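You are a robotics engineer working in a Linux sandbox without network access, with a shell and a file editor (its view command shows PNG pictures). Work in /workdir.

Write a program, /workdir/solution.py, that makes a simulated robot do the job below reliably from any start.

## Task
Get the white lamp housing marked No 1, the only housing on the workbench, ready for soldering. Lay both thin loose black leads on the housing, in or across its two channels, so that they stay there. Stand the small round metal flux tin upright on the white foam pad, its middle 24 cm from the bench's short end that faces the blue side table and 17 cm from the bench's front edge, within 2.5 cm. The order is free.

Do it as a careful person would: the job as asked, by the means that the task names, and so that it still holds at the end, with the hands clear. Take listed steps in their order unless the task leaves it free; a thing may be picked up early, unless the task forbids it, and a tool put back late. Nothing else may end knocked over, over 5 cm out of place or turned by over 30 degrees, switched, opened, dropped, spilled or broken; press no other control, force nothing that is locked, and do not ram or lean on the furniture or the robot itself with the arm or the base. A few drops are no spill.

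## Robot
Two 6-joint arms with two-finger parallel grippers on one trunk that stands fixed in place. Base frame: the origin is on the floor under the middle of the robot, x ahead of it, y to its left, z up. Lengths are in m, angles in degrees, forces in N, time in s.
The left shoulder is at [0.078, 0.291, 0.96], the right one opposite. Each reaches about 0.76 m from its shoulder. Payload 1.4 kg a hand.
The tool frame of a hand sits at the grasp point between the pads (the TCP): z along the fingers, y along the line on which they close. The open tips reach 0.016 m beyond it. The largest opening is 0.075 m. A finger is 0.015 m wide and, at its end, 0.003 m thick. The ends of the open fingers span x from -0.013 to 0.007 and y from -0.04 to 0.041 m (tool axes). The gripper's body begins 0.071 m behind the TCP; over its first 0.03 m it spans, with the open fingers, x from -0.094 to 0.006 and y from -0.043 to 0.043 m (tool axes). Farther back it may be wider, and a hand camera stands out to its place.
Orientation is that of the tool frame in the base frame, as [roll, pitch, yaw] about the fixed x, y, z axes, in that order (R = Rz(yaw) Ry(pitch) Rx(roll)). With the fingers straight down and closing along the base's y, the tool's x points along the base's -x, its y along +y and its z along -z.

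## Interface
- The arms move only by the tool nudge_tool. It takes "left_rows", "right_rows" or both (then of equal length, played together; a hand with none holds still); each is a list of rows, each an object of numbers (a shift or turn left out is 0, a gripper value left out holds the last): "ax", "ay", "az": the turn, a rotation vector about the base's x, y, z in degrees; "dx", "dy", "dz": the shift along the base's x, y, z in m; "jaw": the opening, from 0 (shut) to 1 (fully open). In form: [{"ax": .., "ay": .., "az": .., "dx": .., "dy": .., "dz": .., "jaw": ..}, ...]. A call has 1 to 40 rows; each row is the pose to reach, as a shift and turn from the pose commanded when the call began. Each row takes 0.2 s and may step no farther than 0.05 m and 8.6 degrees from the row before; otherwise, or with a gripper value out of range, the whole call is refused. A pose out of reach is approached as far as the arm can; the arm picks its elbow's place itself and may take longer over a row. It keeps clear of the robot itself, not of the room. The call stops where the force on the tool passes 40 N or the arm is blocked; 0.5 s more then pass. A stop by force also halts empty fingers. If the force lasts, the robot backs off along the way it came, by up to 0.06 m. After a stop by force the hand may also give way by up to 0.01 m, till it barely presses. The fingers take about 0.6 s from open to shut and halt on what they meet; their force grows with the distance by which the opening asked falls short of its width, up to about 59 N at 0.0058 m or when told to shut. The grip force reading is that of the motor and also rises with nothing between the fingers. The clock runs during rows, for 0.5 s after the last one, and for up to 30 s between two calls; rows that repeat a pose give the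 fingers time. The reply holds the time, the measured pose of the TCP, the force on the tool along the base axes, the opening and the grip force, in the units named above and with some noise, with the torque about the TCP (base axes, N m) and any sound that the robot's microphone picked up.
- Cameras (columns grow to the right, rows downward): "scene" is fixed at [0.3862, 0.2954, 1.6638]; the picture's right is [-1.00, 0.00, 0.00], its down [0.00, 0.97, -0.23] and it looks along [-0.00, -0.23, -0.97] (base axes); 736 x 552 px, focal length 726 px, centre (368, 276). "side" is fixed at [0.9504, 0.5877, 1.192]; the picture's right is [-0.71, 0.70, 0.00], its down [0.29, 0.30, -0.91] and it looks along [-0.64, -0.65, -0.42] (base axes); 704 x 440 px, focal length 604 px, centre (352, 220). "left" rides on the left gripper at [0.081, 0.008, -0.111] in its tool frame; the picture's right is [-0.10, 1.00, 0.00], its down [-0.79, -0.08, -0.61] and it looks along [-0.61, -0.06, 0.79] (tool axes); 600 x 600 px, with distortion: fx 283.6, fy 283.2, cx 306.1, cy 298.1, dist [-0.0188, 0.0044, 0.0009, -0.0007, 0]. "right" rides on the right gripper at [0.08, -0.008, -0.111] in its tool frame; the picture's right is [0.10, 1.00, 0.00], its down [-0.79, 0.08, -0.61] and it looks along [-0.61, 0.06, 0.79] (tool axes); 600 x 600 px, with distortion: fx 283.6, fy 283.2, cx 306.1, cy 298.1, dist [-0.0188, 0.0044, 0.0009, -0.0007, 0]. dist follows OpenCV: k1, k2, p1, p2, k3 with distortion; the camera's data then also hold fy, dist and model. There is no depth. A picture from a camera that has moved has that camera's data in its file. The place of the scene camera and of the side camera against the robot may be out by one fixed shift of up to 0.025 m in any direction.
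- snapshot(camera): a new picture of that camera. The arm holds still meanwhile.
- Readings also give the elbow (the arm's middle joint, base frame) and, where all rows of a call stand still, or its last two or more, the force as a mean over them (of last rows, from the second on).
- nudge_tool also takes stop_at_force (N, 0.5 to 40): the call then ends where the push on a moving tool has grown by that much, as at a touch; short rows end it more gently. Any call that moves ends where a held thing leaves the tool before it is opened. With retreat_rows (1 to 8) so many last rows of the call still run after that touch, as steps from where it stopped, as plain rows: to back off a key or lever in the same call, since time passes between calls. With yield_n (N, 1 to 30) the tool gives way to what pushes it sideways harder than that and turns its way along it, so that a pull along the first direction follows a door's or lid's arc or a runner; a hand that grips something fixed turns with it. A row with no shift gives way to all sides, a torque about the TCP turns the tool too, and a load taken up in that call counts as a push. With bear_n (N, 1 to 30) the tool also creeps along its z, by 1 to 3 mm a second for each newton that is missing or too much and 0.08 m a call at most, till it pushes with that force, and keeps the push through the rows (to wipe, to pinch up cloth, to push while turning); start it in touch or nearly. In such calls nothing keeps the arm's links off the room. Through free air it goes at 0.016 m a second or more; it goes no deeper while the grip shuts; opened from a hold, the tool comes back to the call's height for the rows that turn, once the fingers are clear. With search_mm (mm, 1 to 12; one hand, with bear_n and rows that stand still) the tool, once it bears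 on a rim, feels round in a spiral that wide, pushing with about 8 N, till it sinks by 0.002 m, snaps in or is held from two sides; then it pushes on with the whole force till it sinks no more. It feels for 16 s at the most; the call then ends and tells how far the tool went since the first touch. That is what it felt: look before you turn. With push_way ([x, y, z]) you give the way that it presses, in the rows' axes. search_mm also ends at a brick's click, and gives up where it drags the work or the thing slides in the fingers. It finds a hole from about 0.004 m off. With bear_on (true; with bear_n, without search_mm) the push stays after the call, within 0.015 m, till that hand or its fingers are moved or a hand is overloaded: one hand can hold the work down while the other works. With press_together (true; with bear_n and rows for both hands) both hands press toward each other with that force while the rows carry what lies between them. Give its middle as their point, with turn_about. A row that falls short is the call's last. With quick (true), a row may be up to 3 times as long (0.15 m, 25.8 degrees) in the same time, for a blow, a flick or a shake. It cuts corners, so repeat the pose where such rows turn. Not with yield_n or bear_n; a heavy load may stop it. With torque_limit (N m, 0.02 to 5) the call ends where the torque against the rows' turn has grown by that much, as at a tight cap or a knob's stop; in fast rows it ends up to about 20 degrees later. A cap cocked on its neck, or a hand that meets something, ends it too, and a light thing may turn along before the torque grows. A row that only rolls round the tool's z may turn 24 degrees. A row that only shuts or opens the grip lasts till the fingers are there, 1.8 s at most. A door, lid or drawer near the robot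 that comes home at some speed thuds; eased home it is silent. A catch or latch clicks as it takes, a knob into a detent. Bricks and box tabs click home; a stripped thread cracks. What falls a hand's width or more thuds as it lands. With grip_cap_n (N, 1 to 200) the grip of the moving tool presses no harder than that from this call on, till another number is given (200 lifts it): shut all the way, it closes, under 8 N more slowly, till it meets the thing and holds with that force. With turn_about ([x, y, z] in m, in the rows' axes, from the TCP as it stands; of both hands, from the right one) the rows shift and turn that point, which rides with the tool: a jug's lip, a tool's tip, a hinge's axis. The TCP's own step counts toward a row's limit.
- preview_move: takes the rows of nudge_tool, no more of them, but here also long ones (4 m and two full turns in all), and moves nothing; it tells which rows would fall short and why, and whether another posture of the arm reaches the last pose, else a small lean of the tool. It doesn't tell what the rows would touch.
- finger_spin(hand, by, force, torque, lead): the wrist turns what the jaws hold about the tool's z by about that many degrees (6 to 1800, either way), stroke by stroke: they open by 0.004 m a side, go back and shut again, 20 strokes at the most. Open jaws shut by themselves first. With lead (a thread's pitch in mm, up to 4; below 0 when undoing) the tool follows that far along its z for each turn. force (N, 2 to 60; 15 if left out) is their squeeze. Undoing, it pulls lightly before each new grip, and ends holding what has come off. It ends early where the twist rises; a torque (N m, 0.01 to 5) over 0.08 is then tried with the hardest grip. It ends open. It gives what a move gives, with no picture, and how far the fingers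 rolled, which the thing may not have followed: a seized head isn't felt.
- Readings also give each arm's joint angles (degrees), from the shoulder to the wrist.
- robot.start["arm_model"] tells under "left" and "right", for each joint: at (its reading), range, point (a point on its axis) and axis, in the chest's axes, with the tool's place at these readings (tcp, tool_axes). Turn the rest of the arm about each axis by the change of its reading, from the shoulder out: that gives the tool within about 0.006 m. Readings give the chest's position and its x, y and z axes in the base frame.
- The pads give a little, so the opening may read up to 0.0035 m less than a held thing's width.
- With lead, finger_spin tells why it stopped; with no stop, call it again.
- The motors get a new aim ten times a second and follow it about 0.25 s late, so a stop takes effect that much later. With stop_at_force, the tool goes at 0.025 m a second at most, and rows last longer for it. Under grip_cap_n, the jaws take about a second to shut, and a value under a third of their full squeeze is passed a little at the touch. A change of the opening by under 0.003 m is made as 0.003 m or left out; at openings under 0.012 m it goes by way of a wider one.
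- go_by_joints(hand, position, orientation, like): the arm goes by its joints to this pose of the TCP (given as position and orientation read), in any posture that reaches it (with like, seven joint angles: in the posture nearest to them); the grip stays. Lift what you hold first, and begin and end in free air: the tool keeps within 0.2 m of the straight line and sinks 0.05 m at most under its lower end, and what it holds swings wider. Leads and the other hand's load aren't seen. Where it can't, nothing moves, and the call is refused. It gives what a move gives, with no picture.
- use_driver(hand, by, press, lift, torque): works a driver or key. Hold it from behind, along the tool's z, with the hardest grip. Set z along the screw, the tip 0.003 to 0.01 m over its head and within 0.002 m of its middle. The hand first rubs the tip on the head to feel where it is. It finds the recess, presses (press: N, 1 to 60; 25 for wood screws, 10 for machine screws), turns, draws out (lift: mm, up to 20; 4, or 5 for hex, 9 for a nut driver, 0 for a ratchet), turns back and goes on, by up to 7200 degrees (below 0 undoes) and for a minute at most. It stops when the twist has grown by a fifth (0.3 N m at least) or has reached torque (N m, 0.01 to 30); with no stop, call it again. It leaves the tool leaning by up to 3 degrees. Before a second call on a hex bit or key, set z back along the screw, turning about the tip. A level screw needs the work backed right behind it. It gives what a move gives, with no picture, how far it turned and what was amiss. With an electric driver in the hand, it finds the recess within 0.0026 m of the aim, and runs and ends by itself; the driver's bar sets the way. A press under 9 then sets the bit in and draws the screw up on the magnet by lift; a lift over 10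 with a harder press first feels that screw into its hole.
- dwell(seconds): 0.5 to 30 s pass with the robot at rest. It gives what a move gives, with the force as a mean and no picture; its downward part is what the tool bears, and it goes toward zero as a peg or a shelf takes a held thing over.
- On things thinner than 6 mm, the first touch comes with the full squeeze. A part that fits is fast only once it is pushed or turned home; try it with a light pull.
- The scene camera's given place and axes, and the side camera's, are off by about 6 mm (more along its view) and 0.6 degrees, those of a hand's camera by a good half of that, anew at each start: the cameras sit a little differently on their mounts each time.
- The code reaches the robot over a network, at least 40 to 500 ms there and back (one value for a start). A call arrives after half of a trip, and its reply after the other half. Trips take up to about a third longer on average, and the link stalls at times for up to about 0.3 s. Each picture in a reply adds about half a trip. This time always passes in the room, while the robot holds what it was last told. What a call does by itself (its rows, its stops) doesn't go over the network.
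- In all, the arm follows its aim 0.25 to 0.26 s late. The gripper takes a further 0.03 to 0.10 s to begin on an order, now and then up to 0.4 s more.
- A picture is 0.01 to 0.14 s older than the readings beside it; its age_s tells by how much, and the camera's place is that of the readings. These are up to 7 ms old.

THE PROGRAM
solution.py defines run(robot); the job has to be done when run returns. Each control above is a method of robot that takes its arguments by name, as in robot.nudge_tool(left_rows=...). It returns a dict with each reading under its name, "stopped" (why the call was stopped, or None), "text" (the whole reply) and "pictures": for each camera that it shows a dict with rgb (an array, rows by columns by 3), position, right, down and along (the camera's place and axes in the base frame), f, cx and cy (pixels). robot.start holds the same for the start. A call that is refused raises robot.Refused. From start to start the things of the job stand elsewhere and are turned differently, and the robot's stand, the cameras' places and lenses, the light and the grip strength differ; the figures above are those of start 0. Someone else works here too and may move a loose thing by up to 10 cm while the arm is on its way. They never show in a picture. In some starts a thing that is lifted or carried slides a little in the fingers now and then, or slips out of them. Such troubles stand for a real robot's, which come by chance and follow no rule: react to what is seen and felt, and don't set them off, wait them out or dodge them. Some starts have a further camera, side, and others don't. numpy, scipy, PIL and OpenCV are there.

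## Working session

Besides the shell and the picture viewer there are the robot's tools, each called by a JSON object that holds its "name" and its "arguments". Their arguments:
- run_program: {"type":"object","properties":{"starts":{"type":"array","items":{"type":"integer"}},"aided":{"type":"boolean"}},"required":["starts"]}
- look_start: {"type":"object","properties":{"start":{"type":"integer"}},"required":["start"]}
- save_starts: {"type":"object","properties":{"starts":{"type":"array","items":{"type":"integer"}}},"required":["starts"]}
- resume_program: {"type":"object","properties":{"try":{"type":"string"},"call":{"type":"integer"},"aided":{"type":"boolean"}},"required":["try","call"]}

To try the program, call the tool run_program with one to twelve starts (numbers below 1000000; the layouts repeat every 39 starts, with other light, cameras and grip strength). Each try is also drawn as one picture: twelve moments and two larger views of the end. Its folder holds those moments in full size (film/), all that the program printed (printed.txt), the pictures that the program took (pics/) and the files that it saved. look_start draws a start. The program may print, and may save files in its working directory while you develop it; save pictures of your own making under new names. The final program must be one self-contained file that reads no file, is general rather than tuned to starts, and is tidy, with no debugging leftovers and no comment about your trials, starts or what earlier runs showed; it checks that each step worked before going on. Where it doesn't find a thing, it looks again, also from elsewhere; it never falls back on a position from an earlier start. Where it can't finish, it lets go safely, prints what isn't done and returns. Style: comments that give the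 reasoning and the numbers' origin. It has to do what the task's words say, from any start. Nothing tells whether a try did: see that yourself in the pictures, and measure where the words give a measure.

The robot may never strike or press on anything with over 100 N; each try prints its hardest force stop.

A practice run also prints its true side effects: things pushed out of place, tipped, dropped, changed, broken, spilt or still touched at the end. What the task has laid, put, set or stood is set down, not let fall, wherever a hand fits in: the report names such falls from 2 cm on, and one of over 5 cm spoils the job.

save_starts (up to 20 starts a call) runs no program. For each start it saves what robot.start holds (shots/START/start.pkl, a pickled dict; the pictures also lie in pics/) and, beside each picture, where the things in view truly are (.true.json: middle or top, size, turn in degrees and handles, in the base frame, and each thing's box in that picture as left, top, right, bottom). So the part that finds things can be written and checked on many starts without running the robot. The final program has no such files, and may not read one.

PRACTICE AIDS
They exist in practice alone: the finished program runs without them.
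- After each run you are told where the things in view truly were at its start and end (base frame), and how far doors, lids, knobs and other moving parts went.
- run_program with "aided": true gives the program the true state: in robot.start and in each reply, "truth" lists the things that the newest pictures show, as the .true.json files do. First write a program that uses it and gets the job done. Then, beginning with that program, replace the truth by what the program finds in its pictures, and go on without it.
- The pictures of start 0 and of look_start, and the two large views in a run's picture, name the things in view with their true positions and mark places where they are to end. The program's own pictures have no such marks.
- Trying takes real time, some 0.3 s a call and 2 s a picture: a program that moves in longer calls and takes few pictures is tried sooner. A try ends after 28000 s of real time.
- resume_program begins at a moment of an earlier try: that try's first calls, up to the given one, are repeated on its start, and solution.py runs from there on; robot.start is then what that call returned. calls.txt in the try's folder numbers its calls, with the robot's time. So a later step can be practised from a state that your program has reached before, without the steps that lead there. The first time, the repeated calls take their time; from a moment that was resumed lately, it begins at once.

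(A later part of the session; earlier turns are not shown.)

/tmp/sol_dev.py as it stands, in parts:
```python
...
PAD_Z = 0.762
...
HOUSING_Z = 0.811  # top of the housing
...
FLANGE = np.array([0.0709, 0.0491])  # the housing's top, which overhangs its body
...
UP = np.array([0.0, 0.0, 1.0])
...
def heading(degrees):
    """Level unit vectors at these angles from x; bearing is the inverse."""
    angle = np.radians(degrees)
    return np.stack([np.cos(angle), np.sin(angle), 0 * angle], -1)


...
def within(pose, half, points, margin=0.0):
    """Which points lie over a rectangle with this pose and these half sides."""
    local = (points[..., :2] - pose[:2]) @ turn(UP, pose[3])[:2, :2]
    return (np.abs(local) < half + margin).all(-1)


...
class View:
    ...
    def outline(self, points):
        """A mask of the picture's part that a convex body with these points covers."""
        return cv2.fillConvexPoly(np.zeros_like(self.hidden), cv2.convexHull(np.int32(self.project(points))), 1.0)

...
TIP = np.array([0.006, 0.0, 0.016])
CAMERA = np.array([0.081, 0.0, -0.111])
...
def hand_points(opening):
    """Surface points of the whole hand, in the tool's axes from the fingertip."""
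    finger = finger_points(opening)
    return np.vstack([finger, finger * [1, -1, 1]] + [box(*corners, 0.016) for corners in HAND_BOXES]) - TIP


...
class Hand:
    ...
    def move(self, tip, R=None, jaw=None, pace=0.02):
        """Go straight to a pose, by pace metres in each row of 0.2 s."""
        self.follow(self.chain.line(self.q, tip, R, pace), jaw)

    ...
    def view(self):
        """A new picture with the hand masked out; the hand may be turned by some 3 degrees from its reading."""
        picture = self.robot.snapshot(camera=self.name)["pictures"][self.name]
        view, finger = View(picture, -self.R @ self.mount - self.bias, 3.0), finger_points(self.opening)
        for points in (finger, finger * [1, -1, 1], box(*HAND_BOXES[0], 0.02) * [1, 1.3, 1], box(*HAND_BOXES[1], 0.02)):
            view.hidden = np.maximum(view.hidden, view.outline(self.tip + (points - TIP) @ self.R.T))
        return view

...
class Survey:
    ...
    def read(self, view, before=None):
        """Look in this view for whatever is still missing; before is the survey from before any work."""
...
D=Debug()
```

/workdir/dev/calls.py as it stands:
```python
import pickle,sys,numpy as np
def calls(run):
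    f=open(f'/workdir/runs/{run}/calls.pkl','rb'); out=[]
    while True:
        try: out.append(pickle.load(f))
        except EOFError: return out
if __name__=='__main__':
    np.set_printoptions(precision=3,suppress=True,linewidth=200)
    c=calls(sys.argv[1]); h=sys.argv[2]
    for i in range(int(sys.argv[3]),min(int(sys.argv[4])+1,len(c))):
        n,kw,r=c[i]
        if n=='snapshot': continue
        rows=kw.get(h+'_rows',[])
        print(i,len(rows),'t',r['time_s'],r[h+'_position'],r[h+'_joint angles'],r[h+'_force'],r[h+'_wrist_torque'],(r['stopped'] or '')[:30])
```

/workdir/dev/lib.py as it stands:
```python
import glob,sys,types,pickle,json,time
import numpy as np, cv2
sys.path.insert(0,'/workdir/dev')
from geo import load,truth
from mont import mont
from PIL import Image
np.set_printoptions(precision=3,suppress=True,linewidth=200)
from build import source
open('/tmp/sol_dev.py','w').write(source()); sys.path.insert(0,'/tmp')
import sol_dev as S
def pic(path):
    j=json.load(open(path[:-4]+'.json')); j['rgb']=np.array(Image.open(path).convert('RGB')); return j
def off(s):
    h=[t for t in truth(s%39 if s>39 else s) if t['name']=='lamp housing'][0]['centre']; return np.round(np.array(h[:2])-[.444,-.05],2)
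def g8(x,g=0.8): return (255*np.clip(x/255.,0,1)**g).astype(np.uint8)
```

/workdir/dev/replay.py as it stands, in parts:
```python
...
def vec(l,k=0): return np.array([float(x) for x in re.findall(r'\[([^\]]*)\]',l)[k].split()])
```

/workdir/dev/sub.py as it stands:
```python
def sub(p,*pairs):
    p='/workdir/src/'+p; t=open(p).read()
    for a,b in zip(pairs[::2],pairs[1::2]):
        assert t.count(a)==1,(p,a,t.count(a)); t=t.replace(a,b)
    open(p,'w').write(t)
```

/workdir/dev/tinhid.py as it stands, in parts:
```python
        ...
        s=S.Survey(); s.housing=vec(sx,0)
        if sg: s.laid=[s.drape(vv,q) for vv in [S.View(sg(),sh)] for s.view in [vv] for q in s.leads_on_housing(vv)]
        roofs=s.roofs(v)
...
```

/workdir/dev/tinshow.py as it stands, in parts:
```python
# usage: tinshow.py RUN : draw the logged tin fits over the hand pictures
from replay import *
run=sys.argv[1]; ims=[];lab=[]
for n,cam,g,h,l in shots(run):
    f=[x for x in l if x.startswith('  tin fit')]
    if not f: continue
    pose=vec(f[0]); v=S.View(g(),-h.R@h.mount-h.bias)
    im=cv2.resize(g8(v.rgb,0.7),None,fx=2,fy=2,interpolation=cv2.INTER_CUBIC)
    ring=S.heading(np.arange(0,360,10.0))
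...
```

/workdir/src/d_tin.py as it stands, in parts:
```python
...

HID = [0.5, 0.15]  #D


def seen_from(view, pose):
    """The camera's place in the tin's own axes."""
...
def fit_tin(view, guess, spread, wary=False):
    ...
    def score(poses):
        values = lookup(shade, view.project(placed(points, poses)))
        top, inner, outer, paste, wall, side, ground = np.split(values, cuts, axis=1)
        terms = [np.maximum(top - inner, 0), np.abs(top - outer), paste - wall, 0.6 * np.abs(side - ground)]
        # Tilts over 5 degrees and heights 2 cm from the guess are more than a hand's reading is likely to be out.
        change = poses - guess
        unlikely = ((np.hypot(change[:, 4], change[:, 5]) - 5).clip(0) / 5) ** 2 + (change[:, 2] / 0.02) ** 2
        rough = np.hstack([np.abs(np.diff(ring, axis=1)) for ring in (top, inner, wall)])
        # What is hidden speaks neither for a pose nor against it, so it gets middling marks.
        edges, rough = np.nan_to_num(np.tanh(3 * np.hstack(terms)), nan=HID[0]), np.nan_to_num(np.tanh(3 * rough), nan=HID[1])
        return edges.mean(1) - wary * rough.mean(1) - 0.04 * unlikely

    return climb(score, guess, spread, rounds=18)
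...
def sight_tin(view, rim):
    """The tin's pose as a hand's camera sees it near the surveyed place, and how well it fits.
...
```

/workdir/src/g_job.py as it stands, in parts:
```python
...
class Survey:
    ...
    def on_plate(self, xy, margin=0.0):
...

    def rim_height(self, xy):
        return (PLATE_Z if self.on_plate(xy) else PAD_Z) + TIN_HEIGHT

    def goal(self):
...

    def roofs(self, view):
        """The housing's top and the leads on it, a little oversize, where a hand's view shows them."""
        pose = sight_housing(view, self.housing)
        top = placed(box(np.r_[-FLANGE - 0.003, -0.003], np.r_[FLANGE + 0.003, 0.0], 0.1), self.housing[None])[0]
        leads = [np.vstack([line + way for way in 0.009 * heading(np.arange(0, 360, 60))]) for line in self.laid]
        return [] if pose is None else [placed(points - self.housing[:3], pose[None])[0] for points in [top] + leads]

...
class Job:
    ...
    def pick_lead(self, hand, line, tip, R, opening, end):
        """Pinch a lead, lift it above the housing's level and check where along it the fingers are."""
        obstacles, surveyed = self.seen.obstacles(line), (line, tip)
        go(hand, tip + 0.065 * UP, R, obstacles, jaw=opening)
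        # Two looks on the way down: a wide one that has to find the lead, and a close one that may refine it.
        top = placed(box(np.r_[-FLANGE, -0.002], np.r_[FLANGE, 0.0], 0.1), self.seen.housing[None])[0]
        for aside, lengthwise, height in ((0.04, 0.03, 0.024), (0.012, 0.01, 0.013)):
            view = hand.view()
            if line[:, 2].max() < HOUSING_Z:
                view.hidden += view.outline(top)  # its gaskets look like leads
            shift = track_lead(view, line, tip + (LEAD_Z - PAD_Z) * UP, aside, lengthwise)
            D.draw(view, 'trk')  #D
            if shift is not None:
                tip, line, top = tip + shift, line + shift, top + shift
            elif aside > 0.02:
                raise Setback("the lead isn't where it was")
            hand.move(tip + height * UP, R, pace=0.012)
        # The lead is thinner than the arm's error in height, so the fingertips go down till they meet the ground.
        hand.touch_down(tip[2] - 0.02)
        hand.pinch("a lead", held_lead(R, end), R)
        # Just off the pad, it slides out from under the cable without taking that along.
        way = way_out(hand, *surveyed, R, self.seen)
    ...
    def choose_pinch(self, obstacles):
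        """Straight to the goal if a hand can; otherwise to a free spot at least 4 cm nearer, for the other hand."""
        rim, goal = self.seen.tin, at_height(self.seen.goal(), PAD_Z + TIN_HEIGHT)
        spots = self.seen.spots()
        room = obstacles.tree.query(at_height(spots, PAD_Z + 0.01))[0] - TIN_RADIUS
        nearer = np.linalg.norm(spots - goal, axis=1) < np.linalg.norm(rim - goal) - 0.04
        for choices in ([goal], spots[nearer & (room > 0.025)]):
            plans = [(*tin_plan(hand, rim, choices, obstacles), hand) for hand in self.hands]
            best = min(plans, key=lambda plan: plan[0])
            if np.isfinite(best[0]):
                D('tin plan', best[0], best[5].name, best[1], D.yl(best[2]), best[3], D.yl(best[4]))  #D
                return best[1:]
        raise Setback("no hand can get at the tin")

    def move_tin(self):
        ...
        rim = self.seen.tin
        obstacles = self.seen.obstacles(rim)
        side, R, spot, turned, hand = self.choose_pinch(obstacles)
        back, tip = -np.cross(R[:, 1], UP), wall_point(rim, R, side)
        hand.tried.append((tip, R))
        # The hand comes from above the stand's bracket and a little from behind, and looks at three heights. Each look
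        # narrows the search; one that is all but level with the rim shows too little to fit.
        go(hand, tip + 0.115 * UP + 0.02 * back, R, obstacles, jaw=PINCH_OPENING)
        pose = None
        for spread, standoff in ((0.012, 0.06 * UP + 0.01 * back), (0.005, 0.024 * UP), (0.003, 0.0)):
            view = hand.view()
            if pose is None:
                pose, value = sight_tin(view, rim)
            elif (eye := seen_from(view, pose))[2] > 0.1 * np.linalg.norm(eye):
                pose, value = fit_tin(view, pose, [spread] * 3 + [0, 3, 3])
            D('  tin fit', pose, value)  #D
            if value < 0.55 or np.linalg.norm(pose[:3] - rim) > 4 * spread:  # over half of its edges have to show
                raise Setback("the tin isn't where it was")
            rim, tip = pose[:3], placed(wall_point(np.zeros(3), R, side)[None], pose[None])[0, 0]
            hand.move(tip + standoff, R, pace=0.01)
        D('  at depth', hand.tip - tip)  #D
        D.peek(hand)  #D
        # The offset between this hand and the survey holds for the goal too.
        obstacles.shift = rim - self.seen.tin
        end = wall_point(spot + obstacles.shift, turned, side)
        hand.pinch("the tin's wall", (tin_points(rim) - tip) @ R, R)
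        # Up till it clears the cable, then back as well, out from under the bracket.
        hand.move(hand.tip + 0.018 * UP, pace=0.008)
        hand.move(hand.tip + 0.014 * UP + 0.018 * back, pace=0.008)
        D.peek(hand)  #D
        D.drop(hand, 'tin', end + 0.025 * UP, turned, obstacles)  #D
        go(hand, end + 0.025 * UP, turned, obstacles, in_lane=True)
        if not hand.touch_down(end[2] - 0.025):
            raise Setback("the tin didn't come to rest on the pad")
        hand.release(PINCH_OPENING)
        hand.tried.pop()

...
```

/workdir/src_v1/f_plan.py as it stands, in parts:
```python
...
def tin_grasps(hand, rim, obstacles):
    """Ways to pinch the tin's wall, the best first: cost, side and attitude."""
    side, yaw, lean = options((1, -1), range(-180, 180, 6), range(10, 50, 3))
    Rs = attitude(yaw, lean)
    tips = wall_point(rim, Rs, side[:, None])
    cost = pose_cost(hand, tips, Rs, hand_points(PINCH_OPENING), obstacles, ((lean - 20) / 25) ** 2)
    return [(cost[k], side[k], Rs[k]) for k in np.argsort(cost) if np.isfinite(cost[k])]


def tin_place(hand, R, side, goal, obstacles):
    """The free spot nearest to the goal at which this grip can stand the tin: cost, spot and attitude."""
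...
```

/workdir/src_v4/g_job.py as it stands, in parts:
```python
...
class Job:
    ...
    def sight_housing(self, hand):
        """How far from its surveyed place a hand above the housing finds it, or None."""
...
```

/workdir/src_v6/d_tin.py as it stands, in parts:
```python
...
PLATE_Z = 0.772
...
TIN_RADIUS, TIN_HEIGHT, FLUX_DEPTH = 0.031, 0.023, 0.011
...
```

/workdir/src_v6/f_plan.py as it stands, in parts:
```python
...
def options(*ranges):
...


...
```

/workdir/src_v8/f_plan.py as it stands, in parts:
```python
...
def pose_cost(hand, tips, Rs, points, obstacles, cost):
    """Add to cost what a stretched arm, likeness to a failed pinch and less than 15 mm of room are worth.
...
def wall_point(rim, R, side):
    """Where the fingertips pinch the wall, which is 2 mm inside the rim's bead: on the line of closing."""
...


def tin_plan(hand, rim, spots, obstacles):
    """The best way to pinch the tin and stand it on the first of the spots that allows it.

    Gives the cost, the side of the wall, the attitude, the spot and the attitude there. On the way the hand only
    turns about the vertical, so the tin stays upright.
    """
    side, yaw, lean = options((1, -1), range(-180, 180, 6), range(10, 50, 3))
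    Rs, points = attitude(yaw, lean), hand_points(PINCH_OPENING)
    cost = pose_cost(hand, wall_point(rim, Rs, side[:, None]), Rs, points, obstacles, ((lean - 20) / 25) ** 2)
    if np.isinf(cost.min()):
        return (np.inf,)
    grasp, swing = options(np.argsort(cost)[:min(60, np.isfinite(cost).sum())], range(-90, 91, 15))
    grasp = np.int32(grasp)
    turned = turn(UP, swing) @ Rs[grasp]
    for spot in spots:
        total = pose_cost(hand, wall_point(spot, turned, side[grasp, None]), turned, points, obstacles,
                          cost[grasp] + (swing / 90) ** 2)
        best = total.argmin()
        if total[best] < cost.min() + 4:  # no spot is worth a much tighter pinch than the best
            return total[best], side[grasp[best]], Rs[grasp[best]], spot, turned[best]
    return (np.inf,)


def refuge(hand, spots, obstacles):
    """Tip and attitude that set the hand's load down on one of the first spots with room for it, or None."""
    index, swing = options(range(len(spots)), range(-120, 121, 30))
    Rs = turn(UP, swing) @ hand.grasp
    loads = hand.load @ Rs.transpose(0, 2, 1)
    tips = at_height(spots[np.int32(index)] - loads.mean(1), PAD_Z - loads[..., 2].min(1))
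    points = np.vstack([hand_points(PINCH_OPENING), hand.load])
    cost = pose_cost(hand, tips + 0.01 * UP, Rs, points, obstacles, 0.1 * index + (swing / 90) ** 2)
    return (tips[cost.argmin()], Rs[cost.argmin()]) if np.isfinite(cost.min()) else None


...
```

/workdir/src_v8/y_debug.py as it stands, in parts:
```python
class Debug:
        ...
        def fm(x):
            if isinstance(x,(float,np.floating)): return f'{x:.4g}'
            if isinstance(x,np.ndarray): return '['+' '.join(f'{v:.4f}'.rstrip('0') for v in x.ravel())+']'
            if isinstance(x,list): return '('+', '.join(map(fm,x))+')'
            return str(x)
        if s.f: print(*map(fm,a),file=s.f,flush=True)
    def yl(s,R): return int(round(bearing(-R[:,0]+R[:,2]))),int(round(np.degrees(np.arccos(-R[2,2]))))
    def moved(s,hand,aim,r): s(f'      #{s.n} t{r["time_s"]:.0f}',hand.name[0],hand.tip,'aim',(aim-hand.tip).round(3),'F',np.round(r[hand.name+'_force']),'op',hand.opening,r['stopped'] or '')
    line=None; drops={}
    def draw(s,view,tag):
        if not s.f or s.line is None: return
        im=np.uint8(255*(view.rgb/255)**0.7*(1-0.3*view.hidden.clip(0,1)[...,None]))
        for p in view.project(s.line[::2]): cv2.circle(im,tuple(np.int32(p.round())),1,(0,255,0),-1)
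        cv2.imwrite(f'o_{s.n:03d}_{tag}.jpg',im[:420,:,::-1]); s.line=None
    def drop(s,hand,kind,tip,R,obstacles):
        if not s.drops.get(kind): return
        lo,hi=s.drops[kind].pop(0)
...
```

View /workdir/view/a.png

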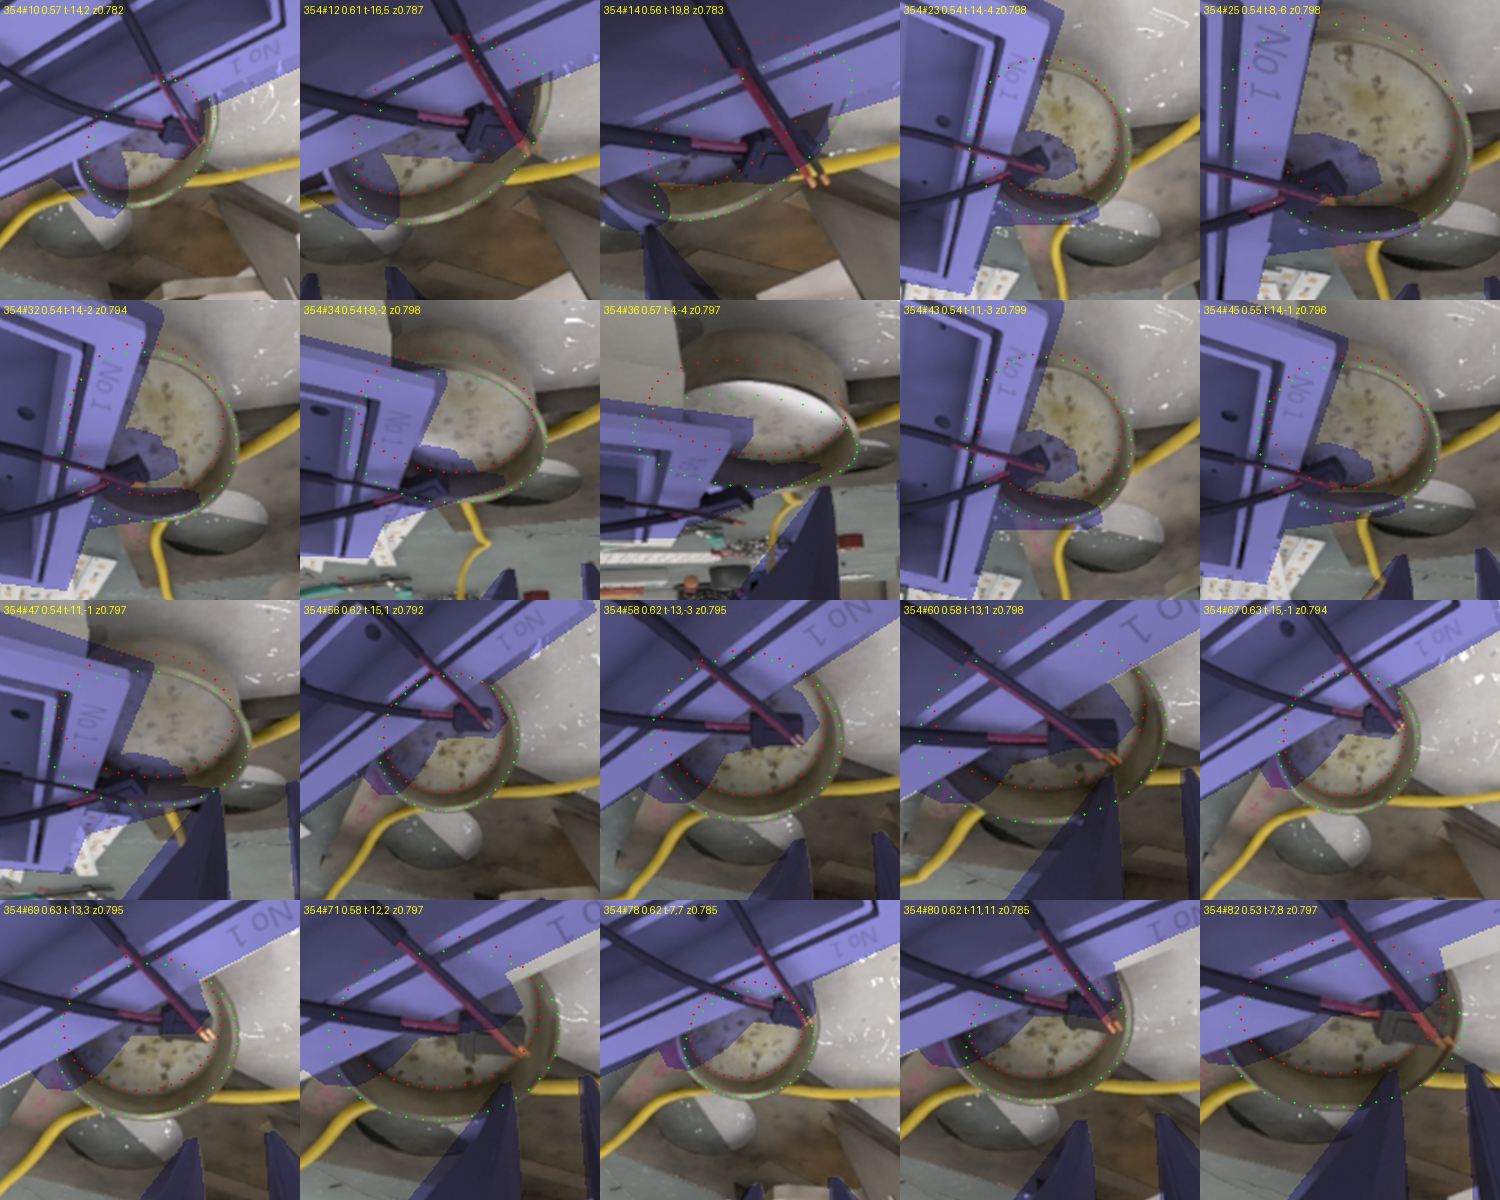

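```bash
cd /workdir/dev; cat > slips.py <<'EOF'
from replay import *
for d in sorted(glob.glob('/workdir/runs/0*')):
    if not os.path.exists(d+'/log.txt'): continue
    L=open(d+'/log.txt').read().splitlines()
    for i,l in enumerate(L):
        if l.startswith('SETBACK') and 'slipped' in l:
            b=L[:i][::-1]
            g=next(k for k,x in enumerate(b) if x.startswith('  gripped'))
            kind=next(x for x in b if x.startswith(('tin plan','lead plan')))[:4]
            mv=[x for x in b[:g] if x.startswith('      #')]; m0=next(x for x in b[g:] if x.startswith('      #'))
            T=lambda x:int(x.split()[1][1:])
            s0=next(x for x in b if x.startswith('survey housing')); s1=next((x for x in L[i:] if x.startswith('survey housing')),'')
            nl=lambda s:s.split('laid')[-1].count('[')
            h=vec(s0,0)
            if kind=='tin ': info=('landed',(vec(s1,1)-h[:3])[:2].round(3) if 'tin [' in s1 else None,'to goal %.3f'%np.linalg.norm(vec(s1,1)[:2]-vec(s1,2)[:2]) if 'tin [' in s1 else '')
            else: info=('laid',nl(s0),'->',nl(s1))
            print(d[14:],kind,'moves',len(mv),'dt',T(mv[0])-T(m0),'at',(vec(mv[0])-h[:3]).round(3),*info,'| later setbacks',sum(x.startswith('SETBACK') for x in L[i+1:]),open(d+'/printed.txt').read().splitlines()[-1][:8])
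EOF
python3 slips.py
```

```text
016_start104 lead moves 3 dt 5 at [0.078 0.247 0.043] laid 0 -> 0 | later setbacks 0 Done: bo
016_start105 lead moves 3 dt 5 at [0.079 0.069 0.046] laid 1 -> 1 | later setbacks 0 Done: bo
017_start111 tin  moves 3 dt 6 at [ 0.121 -0.047  0.057] landed [ 0.115 -0.062] to goal 0.279 | later setbacks 0 Not done
018_start111 tin  moves 2 dt 4 at [ 0.124 -0.041 -0.002] landed [ 0.127 -0.05 ] to goal 0.267 | later setbacks 6 Not done
019_start119 lead moves 3 dt 5 at [0.06  0.165 0.043] laid 0 -> 0 | later setbacks 2 Done: bo
019_start119 tin  moves 1 dt 2 at [ 0.121 -0.044 -0.013] landed [ 0.134 -0.064] to goal 0.273 | later setbacks 1 Done: bo
019_start119 tin  moves 3 dt 5 at [ 0.112 -0.052  0.091] landed [ 0.116 -0.054] to goal 0.262 | later setbacks 0 Done: bo
021_start204 tin  moves 2 dt 4 at [ 0.111 -0.042  0.014] landed [ 0.123 -0.054] to goal 0.265 | later setbacks 0 Done: bo
021_start205 tin  moves 3 dt 6 at [ 0.115 -0.041  0.076] landed [ 0.111 -0.047] to goal 0.257 | later setbacks 2 Done: bo
021_start207 tin  moves 3 dt 5 at [ 0.109 -0.041  0.11 ] landed [ 0.112 -0.066] to goal 0.281 | later setbacks 0 Done: bo
021_start209 tin  moves 2 dt 2 at [ 0.124 -0.032 -0.009] landed [ 0.132 -0.063] to goal 0.277 | later setbacks 0 Done: bo
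021_start210 lead moves 4 dt 9 at [0.107 0.158 0.041] laid 1 -> 1 | later setbacks 0 Done: bo
022_start216 tin  moves 3 dt 4 at [ 0.117 -0.045  0.016] landed [ 0.124 -0.066] to goal 0.281 | later setbacks 0 Done: bo
022_start218 tin  moves 3 dt 6 at [ 0.087 -0.03   0.062] landed [ 0.115 -0.048] to goal 0.259 | later setbacks 0 Done: bo
022_start219 tin  moves 3 dt 6 at [0.14  0.192 0.002] landed [0.132 0.151] to goal 0.061 | later setbacks 0 Done: bo
023_start227 tin  moves 2 dt 3 at [ 0.107 -0.062  0.01 ] landed [ 0.126 -0.049] to goal 0.265 | later setbacks 0 Done: bo
029_start324 tin  moves 1 dt 2 at [ 0.12  -0.024  0.003] landed [ 0.137 -0.057] to goal 0.275 | later setbacks 0 Done: bo
```

```bash
cd /workdir/dev; cat > _f.py <<'EOF'
from sub import sub
sub('d_tin.py', '''HID = [0.5, 0.15]  #D


def seen_from(''', '''FAIR_FIT = 0.55  # a fit counts if over half of the tin's edges show


def seen_from(''',
'''        # What is hidden speaks neither for a pose nor against it, so it gets middling marks.
        edges, rough = np.nan_to_num(np.tanh(3 * np.hstack(terms)), nan=HID[0]), np.nan_to_num(np.tanh(3 * rough), nan=HID[1])
        return edges.mean(1) - wary * rough.mean(1) - 0.04 * unlikely
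''', '''        # What is hidden speaks neither for a pose nor against it, so it gets the marks of a fit that just counts.
        edges = np.nan_to_num(np.tanh(3 * np.hstack(terms)), nan=FAIR_FIT).mean(1)
        return edges - wary * np.nan_to_num(np.tanh(3 * rough), nan=0.15).mean(1) - 0.04 * unlikely
''')
sub('f_plan.py', '''def tin_plan(hand, rim, spots, obstacles):
''', '''def tin_plan(hand, rim, spots, housing, obstacles):
''', '''    cost = pose_cost(hand, wall_point(rim, Rs, side[:, None]), Rs, points, obstacles, ((lean - 20) / 25) ** 2)
''', '''    tips = wall_point(rim, Rs, side[:, None])
    # The housing's top should hide as little of the rim as can be from the camera's last look.
    eyes, ring = (tips + 0.024 * UP + Rs @ (CAMERA - TIP))[:, None], rim + TIN_RADIUS * heading(np.arange(0, 360, 15))
    hidden = within(housing, FLANGE, ring + (eyes - ring) * (HOUSING_Z - rim[2]) / (eyes[..., 2:] - rim[2])).mean(1)
    cost = pose_cost(hand, tips, Rs, points, obstacles, ((lean - 20) / 25) ** 2 + 10 * hidden)
''', '''def refuge(hand, spots, obstacles):
''', '''def way_clear(hand, rim, R, seen, obstacles):
    """The level shift that draws the pinched tin from under the flange and the leads' ends; zero if it is clear.

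    The best is short and leaves room for the hand.
    """
    snags = seen.snags(None)
    length, veer = options(np.arange(0, 0.081, 0.005), range(0, 360, 15))
    ways = length[:, None] * heading(veer)
    clear = cKDTree(snags[snags[:, 2] > rim[2], :2]).query((rim + ways)[:, :2])[0] > TIN_RADIUS
    if clear[0]:
        return ways[0]
    cost = pose_cost(hand, hand.tip + ways + 0.018 * UP, np.tile(R, (len(ways), 1, 1)), hand_points(0.004), obstacles,
                     np.where(clear, (length / 0.02) ** 2, np.inf))
    D('  way clear', ways[cost.argmin()], cost.min())  #D
    return ways[cost.argmin()]


def refuge(hand, spots, obstacles):
''')
sub('g_job.py', '''        return (PLATE_Z if self.on_plate(xy) else PAD_Z) + TIN_HEIGHT
''', '''        """A tin that reaches a centimetre onto the plate is lifted by it."""
        return (PLATE_Z if self.on_plate(xy, TIN_RADIUS - 0.01) else PAD_Z) + TIN_HEIGHT
''', '''tin_plan(hand, rim, choices, obstacles)''', '''tin_plan(hand, rim, choices, self.seen.housing, obstacles)''',
'''        pose = None
        for spread, standoff in''', '''        pose = None
        for spread, standoff in''',
'''            view = hand.view()
            if pose is None:
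                pose, value = sight_tin(view, rim)
''', '''            view = hand.view()
            if pose is None:
                roofs = self.seen.roofs(view)
            view.hidden += sum(view.outline(roof) for roof in roofs)
            if pose is None:
                pose, value = sight_tin(view, rim)
''', '''            if value < 0.55 or np.linalg.norm(pose[:3] - rim) > 4 * spread:  # over half of its edges have to show
''', '''            if value < FAIR_FIT or np.linalg.norm(pose[:3] - rim) > 4 * spread:
''', '''        # Up till it clears the cable, then back as well, out from under the bracket.
        hand.move(hand.tip + 0.018 * UP, pace=0.008)
''', '''        # Up till it clears the cable, then back as well, out from under the bracket. The flange is lower than that.
        way = way_clear(hand, self.seen.tin, R, self.seen, obstacles)
        if way.any():
            hand.move(hand.tip + 0.011 * UP, pace=0.008)
            hand.move(hand.tip + way, pace=0.008)
        hand.move(hand.tip + 0.018 * UP, pace=0.008)
''')
EOF
python3 _f.py; rm _f.py; cd ..; python3 dev/build.py; cd dev; sed -i "s/^if os.environ.get('HID').*//; s/for q in s.leads_on_housing(vv)\]/for q in s.leads_on_housing(vv)[:2]]/" tinhid.py; (python3 tinhid.py '027_start31[2-7]' > o1.txt &  python3 tinhid.py '027_start31[89],027_start32*' > o2.txt; wait); cat o1.txt o2.txt
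```

```text
1687 lines
027_start312 | r0 0(0.72/0.72 t3) 0(0.69/0.69 t4) 0(0.71/0.71 t4) 6s
027_start313 | r3 0(0.72/0.72 t2) 0(0.76/0.76 t2) 0(0.77/0.77 t2) 5s
027_start314 | r0 0(0.74/0.74 t2) 0(0.76/0.76 t2) 0(0.78/0.78 t2) | r3 0(0.63/0.63 t5) 0(0.67/0.67 t6) 0(0.71/0.71 t6) 11s
027_start315 | r3 0(0.71/0.71 t3) 0(0.76/0.76 t3) 0(0.79/0.79 t3) 6s
027_start316 | r0 0(0.69/0.69 t2) 0(0.69/0.69 t1) 0(0.70/0.70 t1) 6s
027_start317 | r0 0(0.62/0.62 t3) 0(0.62/0.63 t3) 0(0.65/0.64 t3) 5s
027_start318 | r3 0(0.70/0.70 t4) 0(0.72/0.72 t4) 0(0.75/0.75 t3) 6s
027_start319 | r3 0(0.68/0.68 t3) 0(0.73/0.73 t2) 0(0.74/0.74 t2) 6s
027_start320 | r0 0(0.67/0.67 t2) 0(0.68/0.68 t2) 0(0.74/0.74 t1) | r3 0(0.64/0.63 t7) 0(0.65/0.65 t6) 0(0.67/0.67 t5) 13s
027_start321 | r3 0(0.66/0.66 t3) 0(0.70/0.70 t3) 0(0.71/0.71 t3) | r3 0(0.66/0.66 t2) 0(0.67/0.67 t2) 0(0.66/0.65 t2) 12s
027_start322 | r0 0(0.70/0.70 t1) 1(0.71/0.71 t2) 0(0.74/0.74 t3) 6s
027_start323 | r0 0(0.69/0.69 t2) 7(0.69/0.69 t3) 0(0.74/0.75 t2) 5s
```

```bash
cd /workdir/dev; cat > _f.py <<'EOF'
from sub import sub
sub('g_job.py', '''    def roofs(self, view):
        """The housing's top and the leads on it, a little oversize, where a hand's view shows them."""
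        pose = sight_housing(view, self.housing)
''', '''    def roofs(self, hand):
        """What may hide a tin within 8 cm of the housing: its top and the leads, a little oversize, as a hand sees them."""
        pose = sight_housing(hand.view(), self.housing) if within(self.housing, FLANGE, self.tin, 0.08) else None
''', '''        pose = None
        for spread, standoff in''', '''        pose, roofs = None, self.seen.roofs(hand)
        for spread, standoff in''', '''            if pose is None:
                roofs = self.seen.roofs(view)
''', '')
EOF
python3 _f.py; rm _f.py; cd ..; python3 dev/build.py
```

```text
1685 lines
```

{"name": "resume_program", "arguments": {"try": "031_start354", "call": 73}}

```text
start 354: the program ran to its end; ended at 258 s after 61 calls; force stops 0; side effects: none; picture: runs/034_start354/film.png
truly, at the start (base frame, m): connector lead middle [0.515, 0.073, 0.767], turned 11.0 degrees; lamp housing middle [0.444, -0.05, 0.786], turned -88.0 degrees; connector lead middle [0.497, 0.178, 0.764], turned 150.0 degrees; flux tin middle [0.582, -0.109, 0.783], turned -70.0 degrees; white foam pad top [0.56, 0.21, 0.762], turned -90.0 degrees; led strip middle [0.443, -0.23, 0.761], turned -90.0 degrees; led strip middle [0.492, -0.196, 0.761], turned 87.0 degrees; led strip middle [0.478, -0.222, 0.762], turned -91.0 degrees; led strip middle [0.487, -0.217, 0.766], turned -90.0 degrees; led strip middle [0.452, -0.26, 0.763], turned 94.0 degrees; led strip middle [0.478, -0.248, 0.766], turned -90.0 degrees; led strip middle [0.461, -0.261, 0.764], turned -88.0 degrees; led strip middle [0.503, -0.222, 0.763], turned 89.0 degrees; led strip middle [0.516, -0.219, 0.761], turned -90.0 degrees; led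 strip middle [0.526, -0.216, 0.763], turned -92.0 degrees; led strip middle [0.518, -0.231, 0.765], turned 106.0 degrees
truly, at the end (base frame, m): connector lead middle [0.422, -0.029, 0.81], turned 34.0 degrees; lamp housing middle [0.43, -0.049, 0.786], turned -85.0 degrees; connector lead middle [0.432, -0.055, 0.812], turned -145.0 degrees; flux tin middle [0.56, 0.168, 0.773], turned -119.0 degrees; white foam pad top [0.56, 0.21, 0.762], turned -90.0 degrees; board offcut middle [0.449, -0.451, 0.761], turned 173.0 degrees; board offcut middle [0.472, -0.469, 0.761], turned -96.0 degrees; board offcut middle [0.481, -0.487, 0.761], turned -124.0 degrees; board offcut middle [0.473, -0.373, 0.761], turned -176.0 degrees; wire stripper handle middle [0.497, -0.389, 0.765], turned to -0.0 degrees (shut 38.0, open 0.0); insulation scrap middle [0.459, -0.338, 0.761], turned -107.0 degrees; led strip panel middle [0.536, -0.586, 0.761], turned -95.0 degrees; insulation scrap middle [0.474, -0.353, 0.761], turned -92.0 degrees; insulation scrap middle [0.478, -0.346, 0.761], turned -70.0 degrees; tip thermometer middle [0.505, -0.745, 0.775], turned -90.0 degrees; insulation scrap middle [0.508, -0.354, 0.761], turned -39.0 degrees
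truly, parts that move: wire stripper handle turns from 38 (shut) to 0 (open) degrees: -0 at the start, -0 to -0 on the way, -0 at the end; housing carton front flap turns from 0 (shut) to 130 (open) degrees: -0 at the start, -0 to -0 on the way, -0 at the end
Setback: the fingers didn't close on the tin's wall
Setback: the fingers didn't close on the tin's wall
Done: both leads lie on the housing and the tin stands at its place.
```

```bash
cd /workdir/runs/034_start354; grep -v "miss\|pic #\|lead cand\|strength\|moved\|housing \[\|stand \[" log.txt | cut -c1-200 | sed -n '6,200p'; cd /workdir/dev; python3 tinshow.py 034_start354
```

```text
 travel left to [0.2198 0.5399 0.999] heights [0.9 0.92 0.93 0.94 0.96 0.97 0.99 1.]
      #6 t148 l [0.2211 0.5392 1.001] aim [-0.004 -0.002 0.001] F [2. 3. 2.] op 0.0092 
shift [-0.0136 -0.0024 -0.0102] seen [0.438 -0.0483 0.8097]
  bench [0.6508 0.8355 1.] 0.4052 0.75 0.4958
  tin candidate [0.5108 -0.0388] 0.4436 0.8253
tin plan 6.603 left 1 (-66, 43) [0.5548 0.1667 0.785] (-66, 43)
 travel left to [0.5291 -0.0087 0.9] heights [1. 0.99 0.98 0.96 0.95 0.93 0.92 0.9]
      #9 t161 l [0.5271 -0.011 0.8997] aim [-0.001 0.001 -0.01] F [1. 0. 4.] op 0.0212 
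  tin candidate [0.5167 -0.0435] 0.5519 0.6192
  tin fit [0.5117 -0.0304 0.7986 0. -12.5338 -9.1393] 0.5979
      #12 t168 l [0.5361 -0.0096 0.8484] aim [-0.002 0. -0.008] F [-1. -1. 2.] op 0.0212 
  tin fit [0.5134 -0.0288 0.798 0. -12.3519 -6.9348] 0.6139
      #14 t170 l [0.5408 -0.0205 0.8146] aim [0.001 -0.001 -0.006] F [-9. 6. 2.] op 0.0212 
  tin fit [0.5092 -0.0214 0.8023 0. -7.1 -4.0419] 0.6119
      #16 t171 l [0.5379 -0.0083 0.7915] aim [-0.004 0.001 -0.009] F [-1. -0. 2.] op 0.0212 
  at depth [0.0015 0.0027 -0.0014]
      #17 t172 l [0.5369 -0.0075 0.7898] aim [-0.002 0.001 -0.008] F [-0. -0. 2.] op 0 
  gripped 0
SETBACK the fingers didn't close on the tin's wall
      #18 t173 l [0.5362 -0.0076 0.79] aim [0.001 0. -0.] F [2. 0. 0.] op 0 
      #19 t174 l [0.536 -0.0075 0.7897] aim [0.001 -0. 0.] F [-4. 2. -1.] op 0.021 
      #20 t175 l [0.5365 -0.0069 0.8351] aim [0.002 -0.002 0.01] F [-5. 2. -2.] op 0.021 
 travel left to [0.2198 0.5399 0.9999] heights [0.84 0.87 0.89 0.91 0.93 0.95 0.98 1.]
      #21 t181 l [0.2223 0.5377 1.0025] aim [-0.006 -0. -0.] F [4. 7. 4.] op 0.021 
  tin candidate [0.5108 -0.0388] 0.4423 0.8224
tin plan 8.595 left 1 (-66, 43) [0.5548 0.1667 0.785] (-66, 43)
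 travel left to [0.5291 -0.0087 0.9] heights [1. 0.99 0.98 0.96 0.95 0.93 0.92 0.9]
      #23 t195 l [0.5239 -0.0085 0.8964] aim [0.002 -0.002 -0.007] F [-10. 4. -2.] op 0.021 
  tin candidate [0.5168 -0.044] 0.5545 0.6398
  tin fit [0.5096 -0.0269 0.8025 0. -12.9055 -11.313] 0.6086
      #26 t202 l [0.5347 -0.0075 0.8556] aim [-0.002 0.002 -0.01] F [0. -2. 2.] op 0.021 
  tin fit [0.5133 -0.0273 0.7994 0. -12.1876 -6.1502] 0.6061
      #28 t204 l [0.5407 -0.0181 0.8141] aim [0.001 -0.002 -0.005] F [-6. 3. 1.] op 0.021 
  tin fit [0.5096 -0.0225 0.8021 0. -8.485 -4.943] 0.6068
      #30 t205 l [0.5378 -0.0122 0.794] aim [-0.004 0.003 -0.011] F [-2. 0. 2.] op 0.021 
  at depth [0.0008 0.0001 0.0012]
      #31 t206 l [0.5377 -0.0122 0.7928] aim [-0.003 0.003 -0.01] F [-1. 0. 1.] op 0 
  gripped 0
SETBACK the fingers didn't close on the tin's wall
      #32 t207 l [0.5368 -0.0141 0.7935] aim [0.001 0.002 -0.001] F [7. -3. -1.] op 0 
      #33 t208 l [0.5368 -0.0131 0.7929] aim [0.001 0.001 -0.] F [-3. 1. -1.] op 0.021 
      #34 t209 l [0.5378 -0.0135 0.8374] aim [0.002 -0. 0.011] F [-4. 1. -2.] op 0.021 
 travel left to [0.2198 0.5399 0.9999] heights [0.84 0.87 0.89 0.91 0.93 0.96 0.98 1.]
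      #35 t215 l [0.2172 0.5384 1.0022] aim [-0.001 -0.001 0.] F [4. 4. 3.] op 0.021 
  tin candidate [0.5108 -0.0388] 0.4441 0.8196
tin plan 9.113 left 1 (-48, 25) [0.5548 0.1667 0.785] (-48, 25)
 travel left to [0.5189 -0.0046 0.9] heights [1. 0.99 0.98 0.96 0.95 0.93 0.92 0.9]
      #37 t228 l [0.5193 -0.0077 0.9042] aim [-0.001 0.001 0.001] F [3. -2. 1.] op 0.021 
  tin candidate [0.5155 -0.0419] 0.5955 0.5372
  tin fit [0.5088 -0.0325 0.8008 0. -11.1861 -9.8316] 0.64
      #40 t234 l [0.526 -0.0063 0.8473] aim [-0.001 0.001 -0.007] F [2. -2. 2.] op 0.021 
  tin fit [0.5087 -0.0298 0.7997 0. -12.9992 -11.7132] 0.642
      #42 t236 l [0.5336 -0.014 0.8154] aim [-0.001 -0.002 -0.006] F [-14. 8. -0.] op 0.021 
  tin fit [0.5076 -0.0296 0.7989 0. -12.8932 -9.9841] 0.6281
      #44 t237 l [0.5298 -0.0126 0.7865] aim [-0.003 -0.001 -0.008] F [-8. 5. 1.] op 0.021 
  at depth [-0.0014 0.0003 -0.0023]
      #45 t238 l [0.5302 -0.0135 0.7875] aim [-0.004 0. -0.01] F [4. -0. 2.] op 0.0018 
  gripped 0.0018
  way clear [0.0175 0.0303 0.] 3.569
      #46 t240 l [0.5287 -0.0126 0.7975] aim [0.003 -0.004 0.011] F [-3. 2. -2.] op 0.0016 
      #47 t241 l [0.5464 0.0203 0.7971] aim [-0.001 -0. -0.005] F [-8. 4. -0.] op 0.0016 
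      #48 t242 l [0.5468 0.0209 0.8145] aim [0.002 -0.002 0.011] F [-2. 1. -3.] op 0.0016 
      #49 t244 l [0.5343 0.0353 0.826] aim [0.002 -0. 0.008] F [8. -5. -1.] op 0.0016 
 travel left to [0.5732 0.1954 0.8039] heights [0.85 0.85 0.81 0.81]
      #50 t247 l [0.5731 0.1952 0.7991] aim [-0.003 0.002 -0.005] F [2. -1. 1.] op 0.0016 
      #51 t248 l [0.5735 0.1951 0.7952] aim [-0.004 0.002 -0.011] F [-3. 1. 1.] op 0.0016 
      #52 t249 l [0.5733 0.1935 0.7934] aim [-0.005 0.001 -0.014] F [-2. 1. 1.] op 0.0016 
      #53 t250 l [0.5739 0.1934 0.7923] aim [-0.005 0.001 -0.018] F [0. 0. 4.] op 0.0016 
      #54 t250 l [0.5724 0.1937 0.7933] aim [0.002 -0. -0.001] F [-7. 2. -2.] op 0.0016 
      #55 t251 l [0.5723 0.1931 0.7936] aim [0.002 0. -0.001] F [-4. 1. -2.] op 0.0204 
      #56 t253 l [0.5742 0.1938 0.842] aim [0.001 -0.001 0.006] F [0. -0. -3.] op 0.0204 
 travel left to [0.2198 0.5399 0.9999] heights [0.85 0.88 0.91 0.93 0.96 0.99]
      #57 t257 l [0.2183 0.5366 1.0068] aim [-0.002 0.001 -0.004] F [1. 1. 0.] op 0.0204 
  tin candidate [0.5511 0.171] 0.6426 1
```

View /workdir/view/a.png

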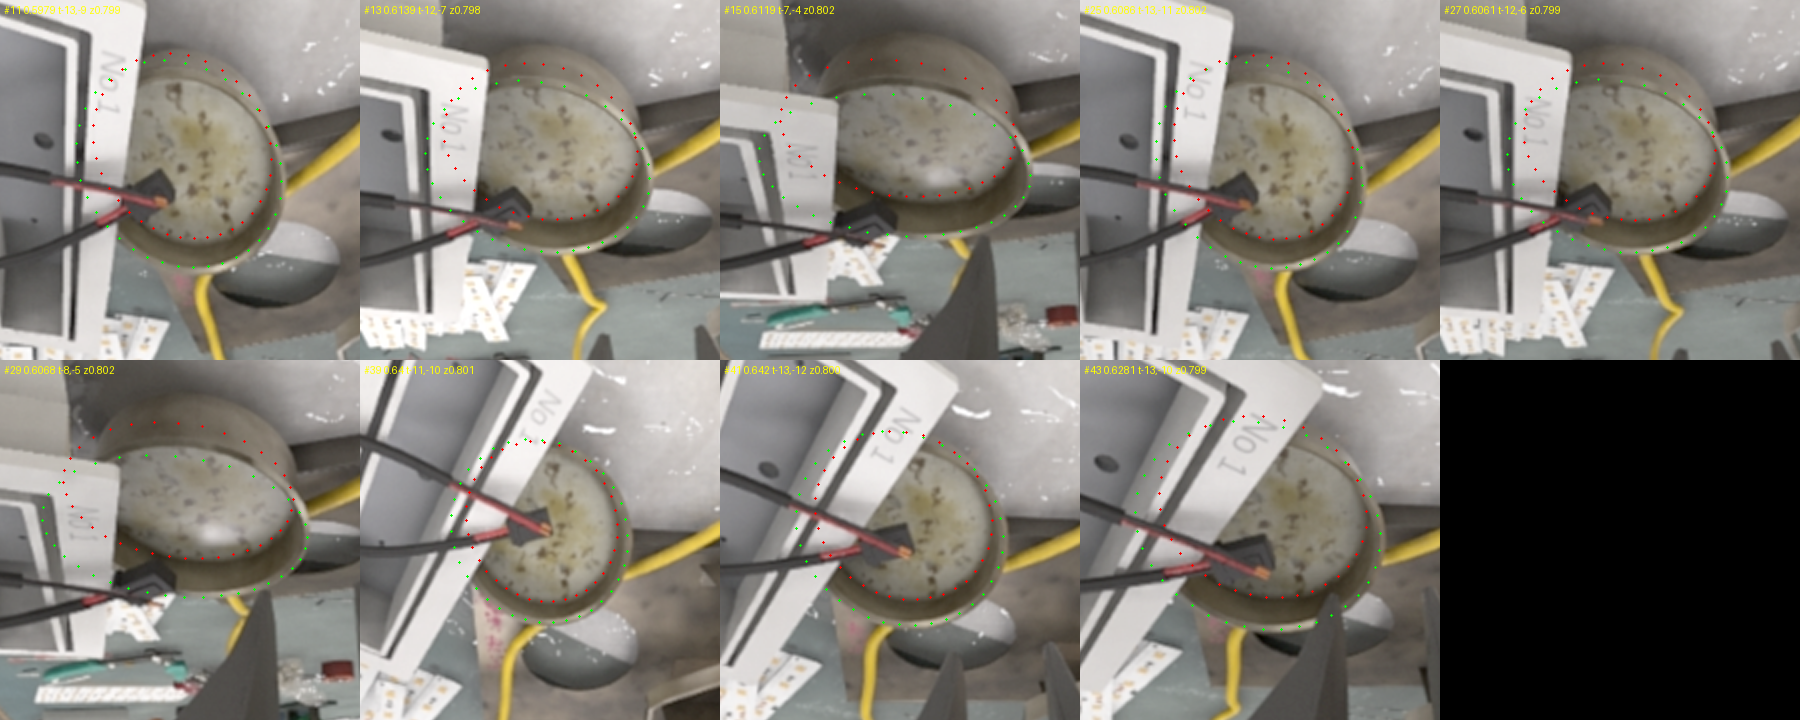

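```bash
cd /workdir; sed -i "s/    line=None; drops={}/    line=None; drops={'tin':[(0.2,0.5)]}/" src/y_debug.py; python3 dev/build.py; grep -n "drops=" src/y_debug.py; cat dev/brief.py | head -30
```

```text
1685 lines
14:    line=None; drops={'tin':[(0.2,0.5)]}
import sys,glob,re,os
import numpy as np
for d in sorted(glob.glob(f'/workdir/runs/{sys.argv[1]}_*')):
    L=open(d+'/log.txt').read().splitlines()
    miss=np.array([[float(x) for x in re.findall(r'-?\d+',l.replace('.',' '))] for l in L if l.startswith('       miss')])
    out=[os.path.basename(d)[4:],f'miss rms {np.sqrt((miss[:,:3]**2).mean(0)).round(1)} max {np.abs(miss[:,:3]).max():.0f} elbow {miss[:,3].min():.0f}']
    out+=['T'+' '.join(l.split()[3:7]) for l in L if l.startswith('tin plan')]
    out+=['\n    trk',' '.join('%.0f/%.0f(%.2f)'%(1000*float(l.split()[1]),1000*float(l.split()[2]),float(l.split()[-1])) for l in L if l.startswith('  track'))]
    out+=['tin',' '.join(l.split()[-1][1:4] for l in L if l.startswith('  tin fit')),'grip',' '.join('%.1f'%(1000*float(l.split()[-1])) for l in L if l.startswith('  gripped'))]
    out+=['end',' '.join('%.0f%s/%.0f'%(1000*float(l.split()[2]),'' if 'True' in l else '?',1000*float(l.split()[-1])) for l in L if l.startswith('  held end'))]
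    out+=['\n    '+l[:110] for l in L if l.startswith(('SETBACK','survey missing'))]
    print(*out)
```

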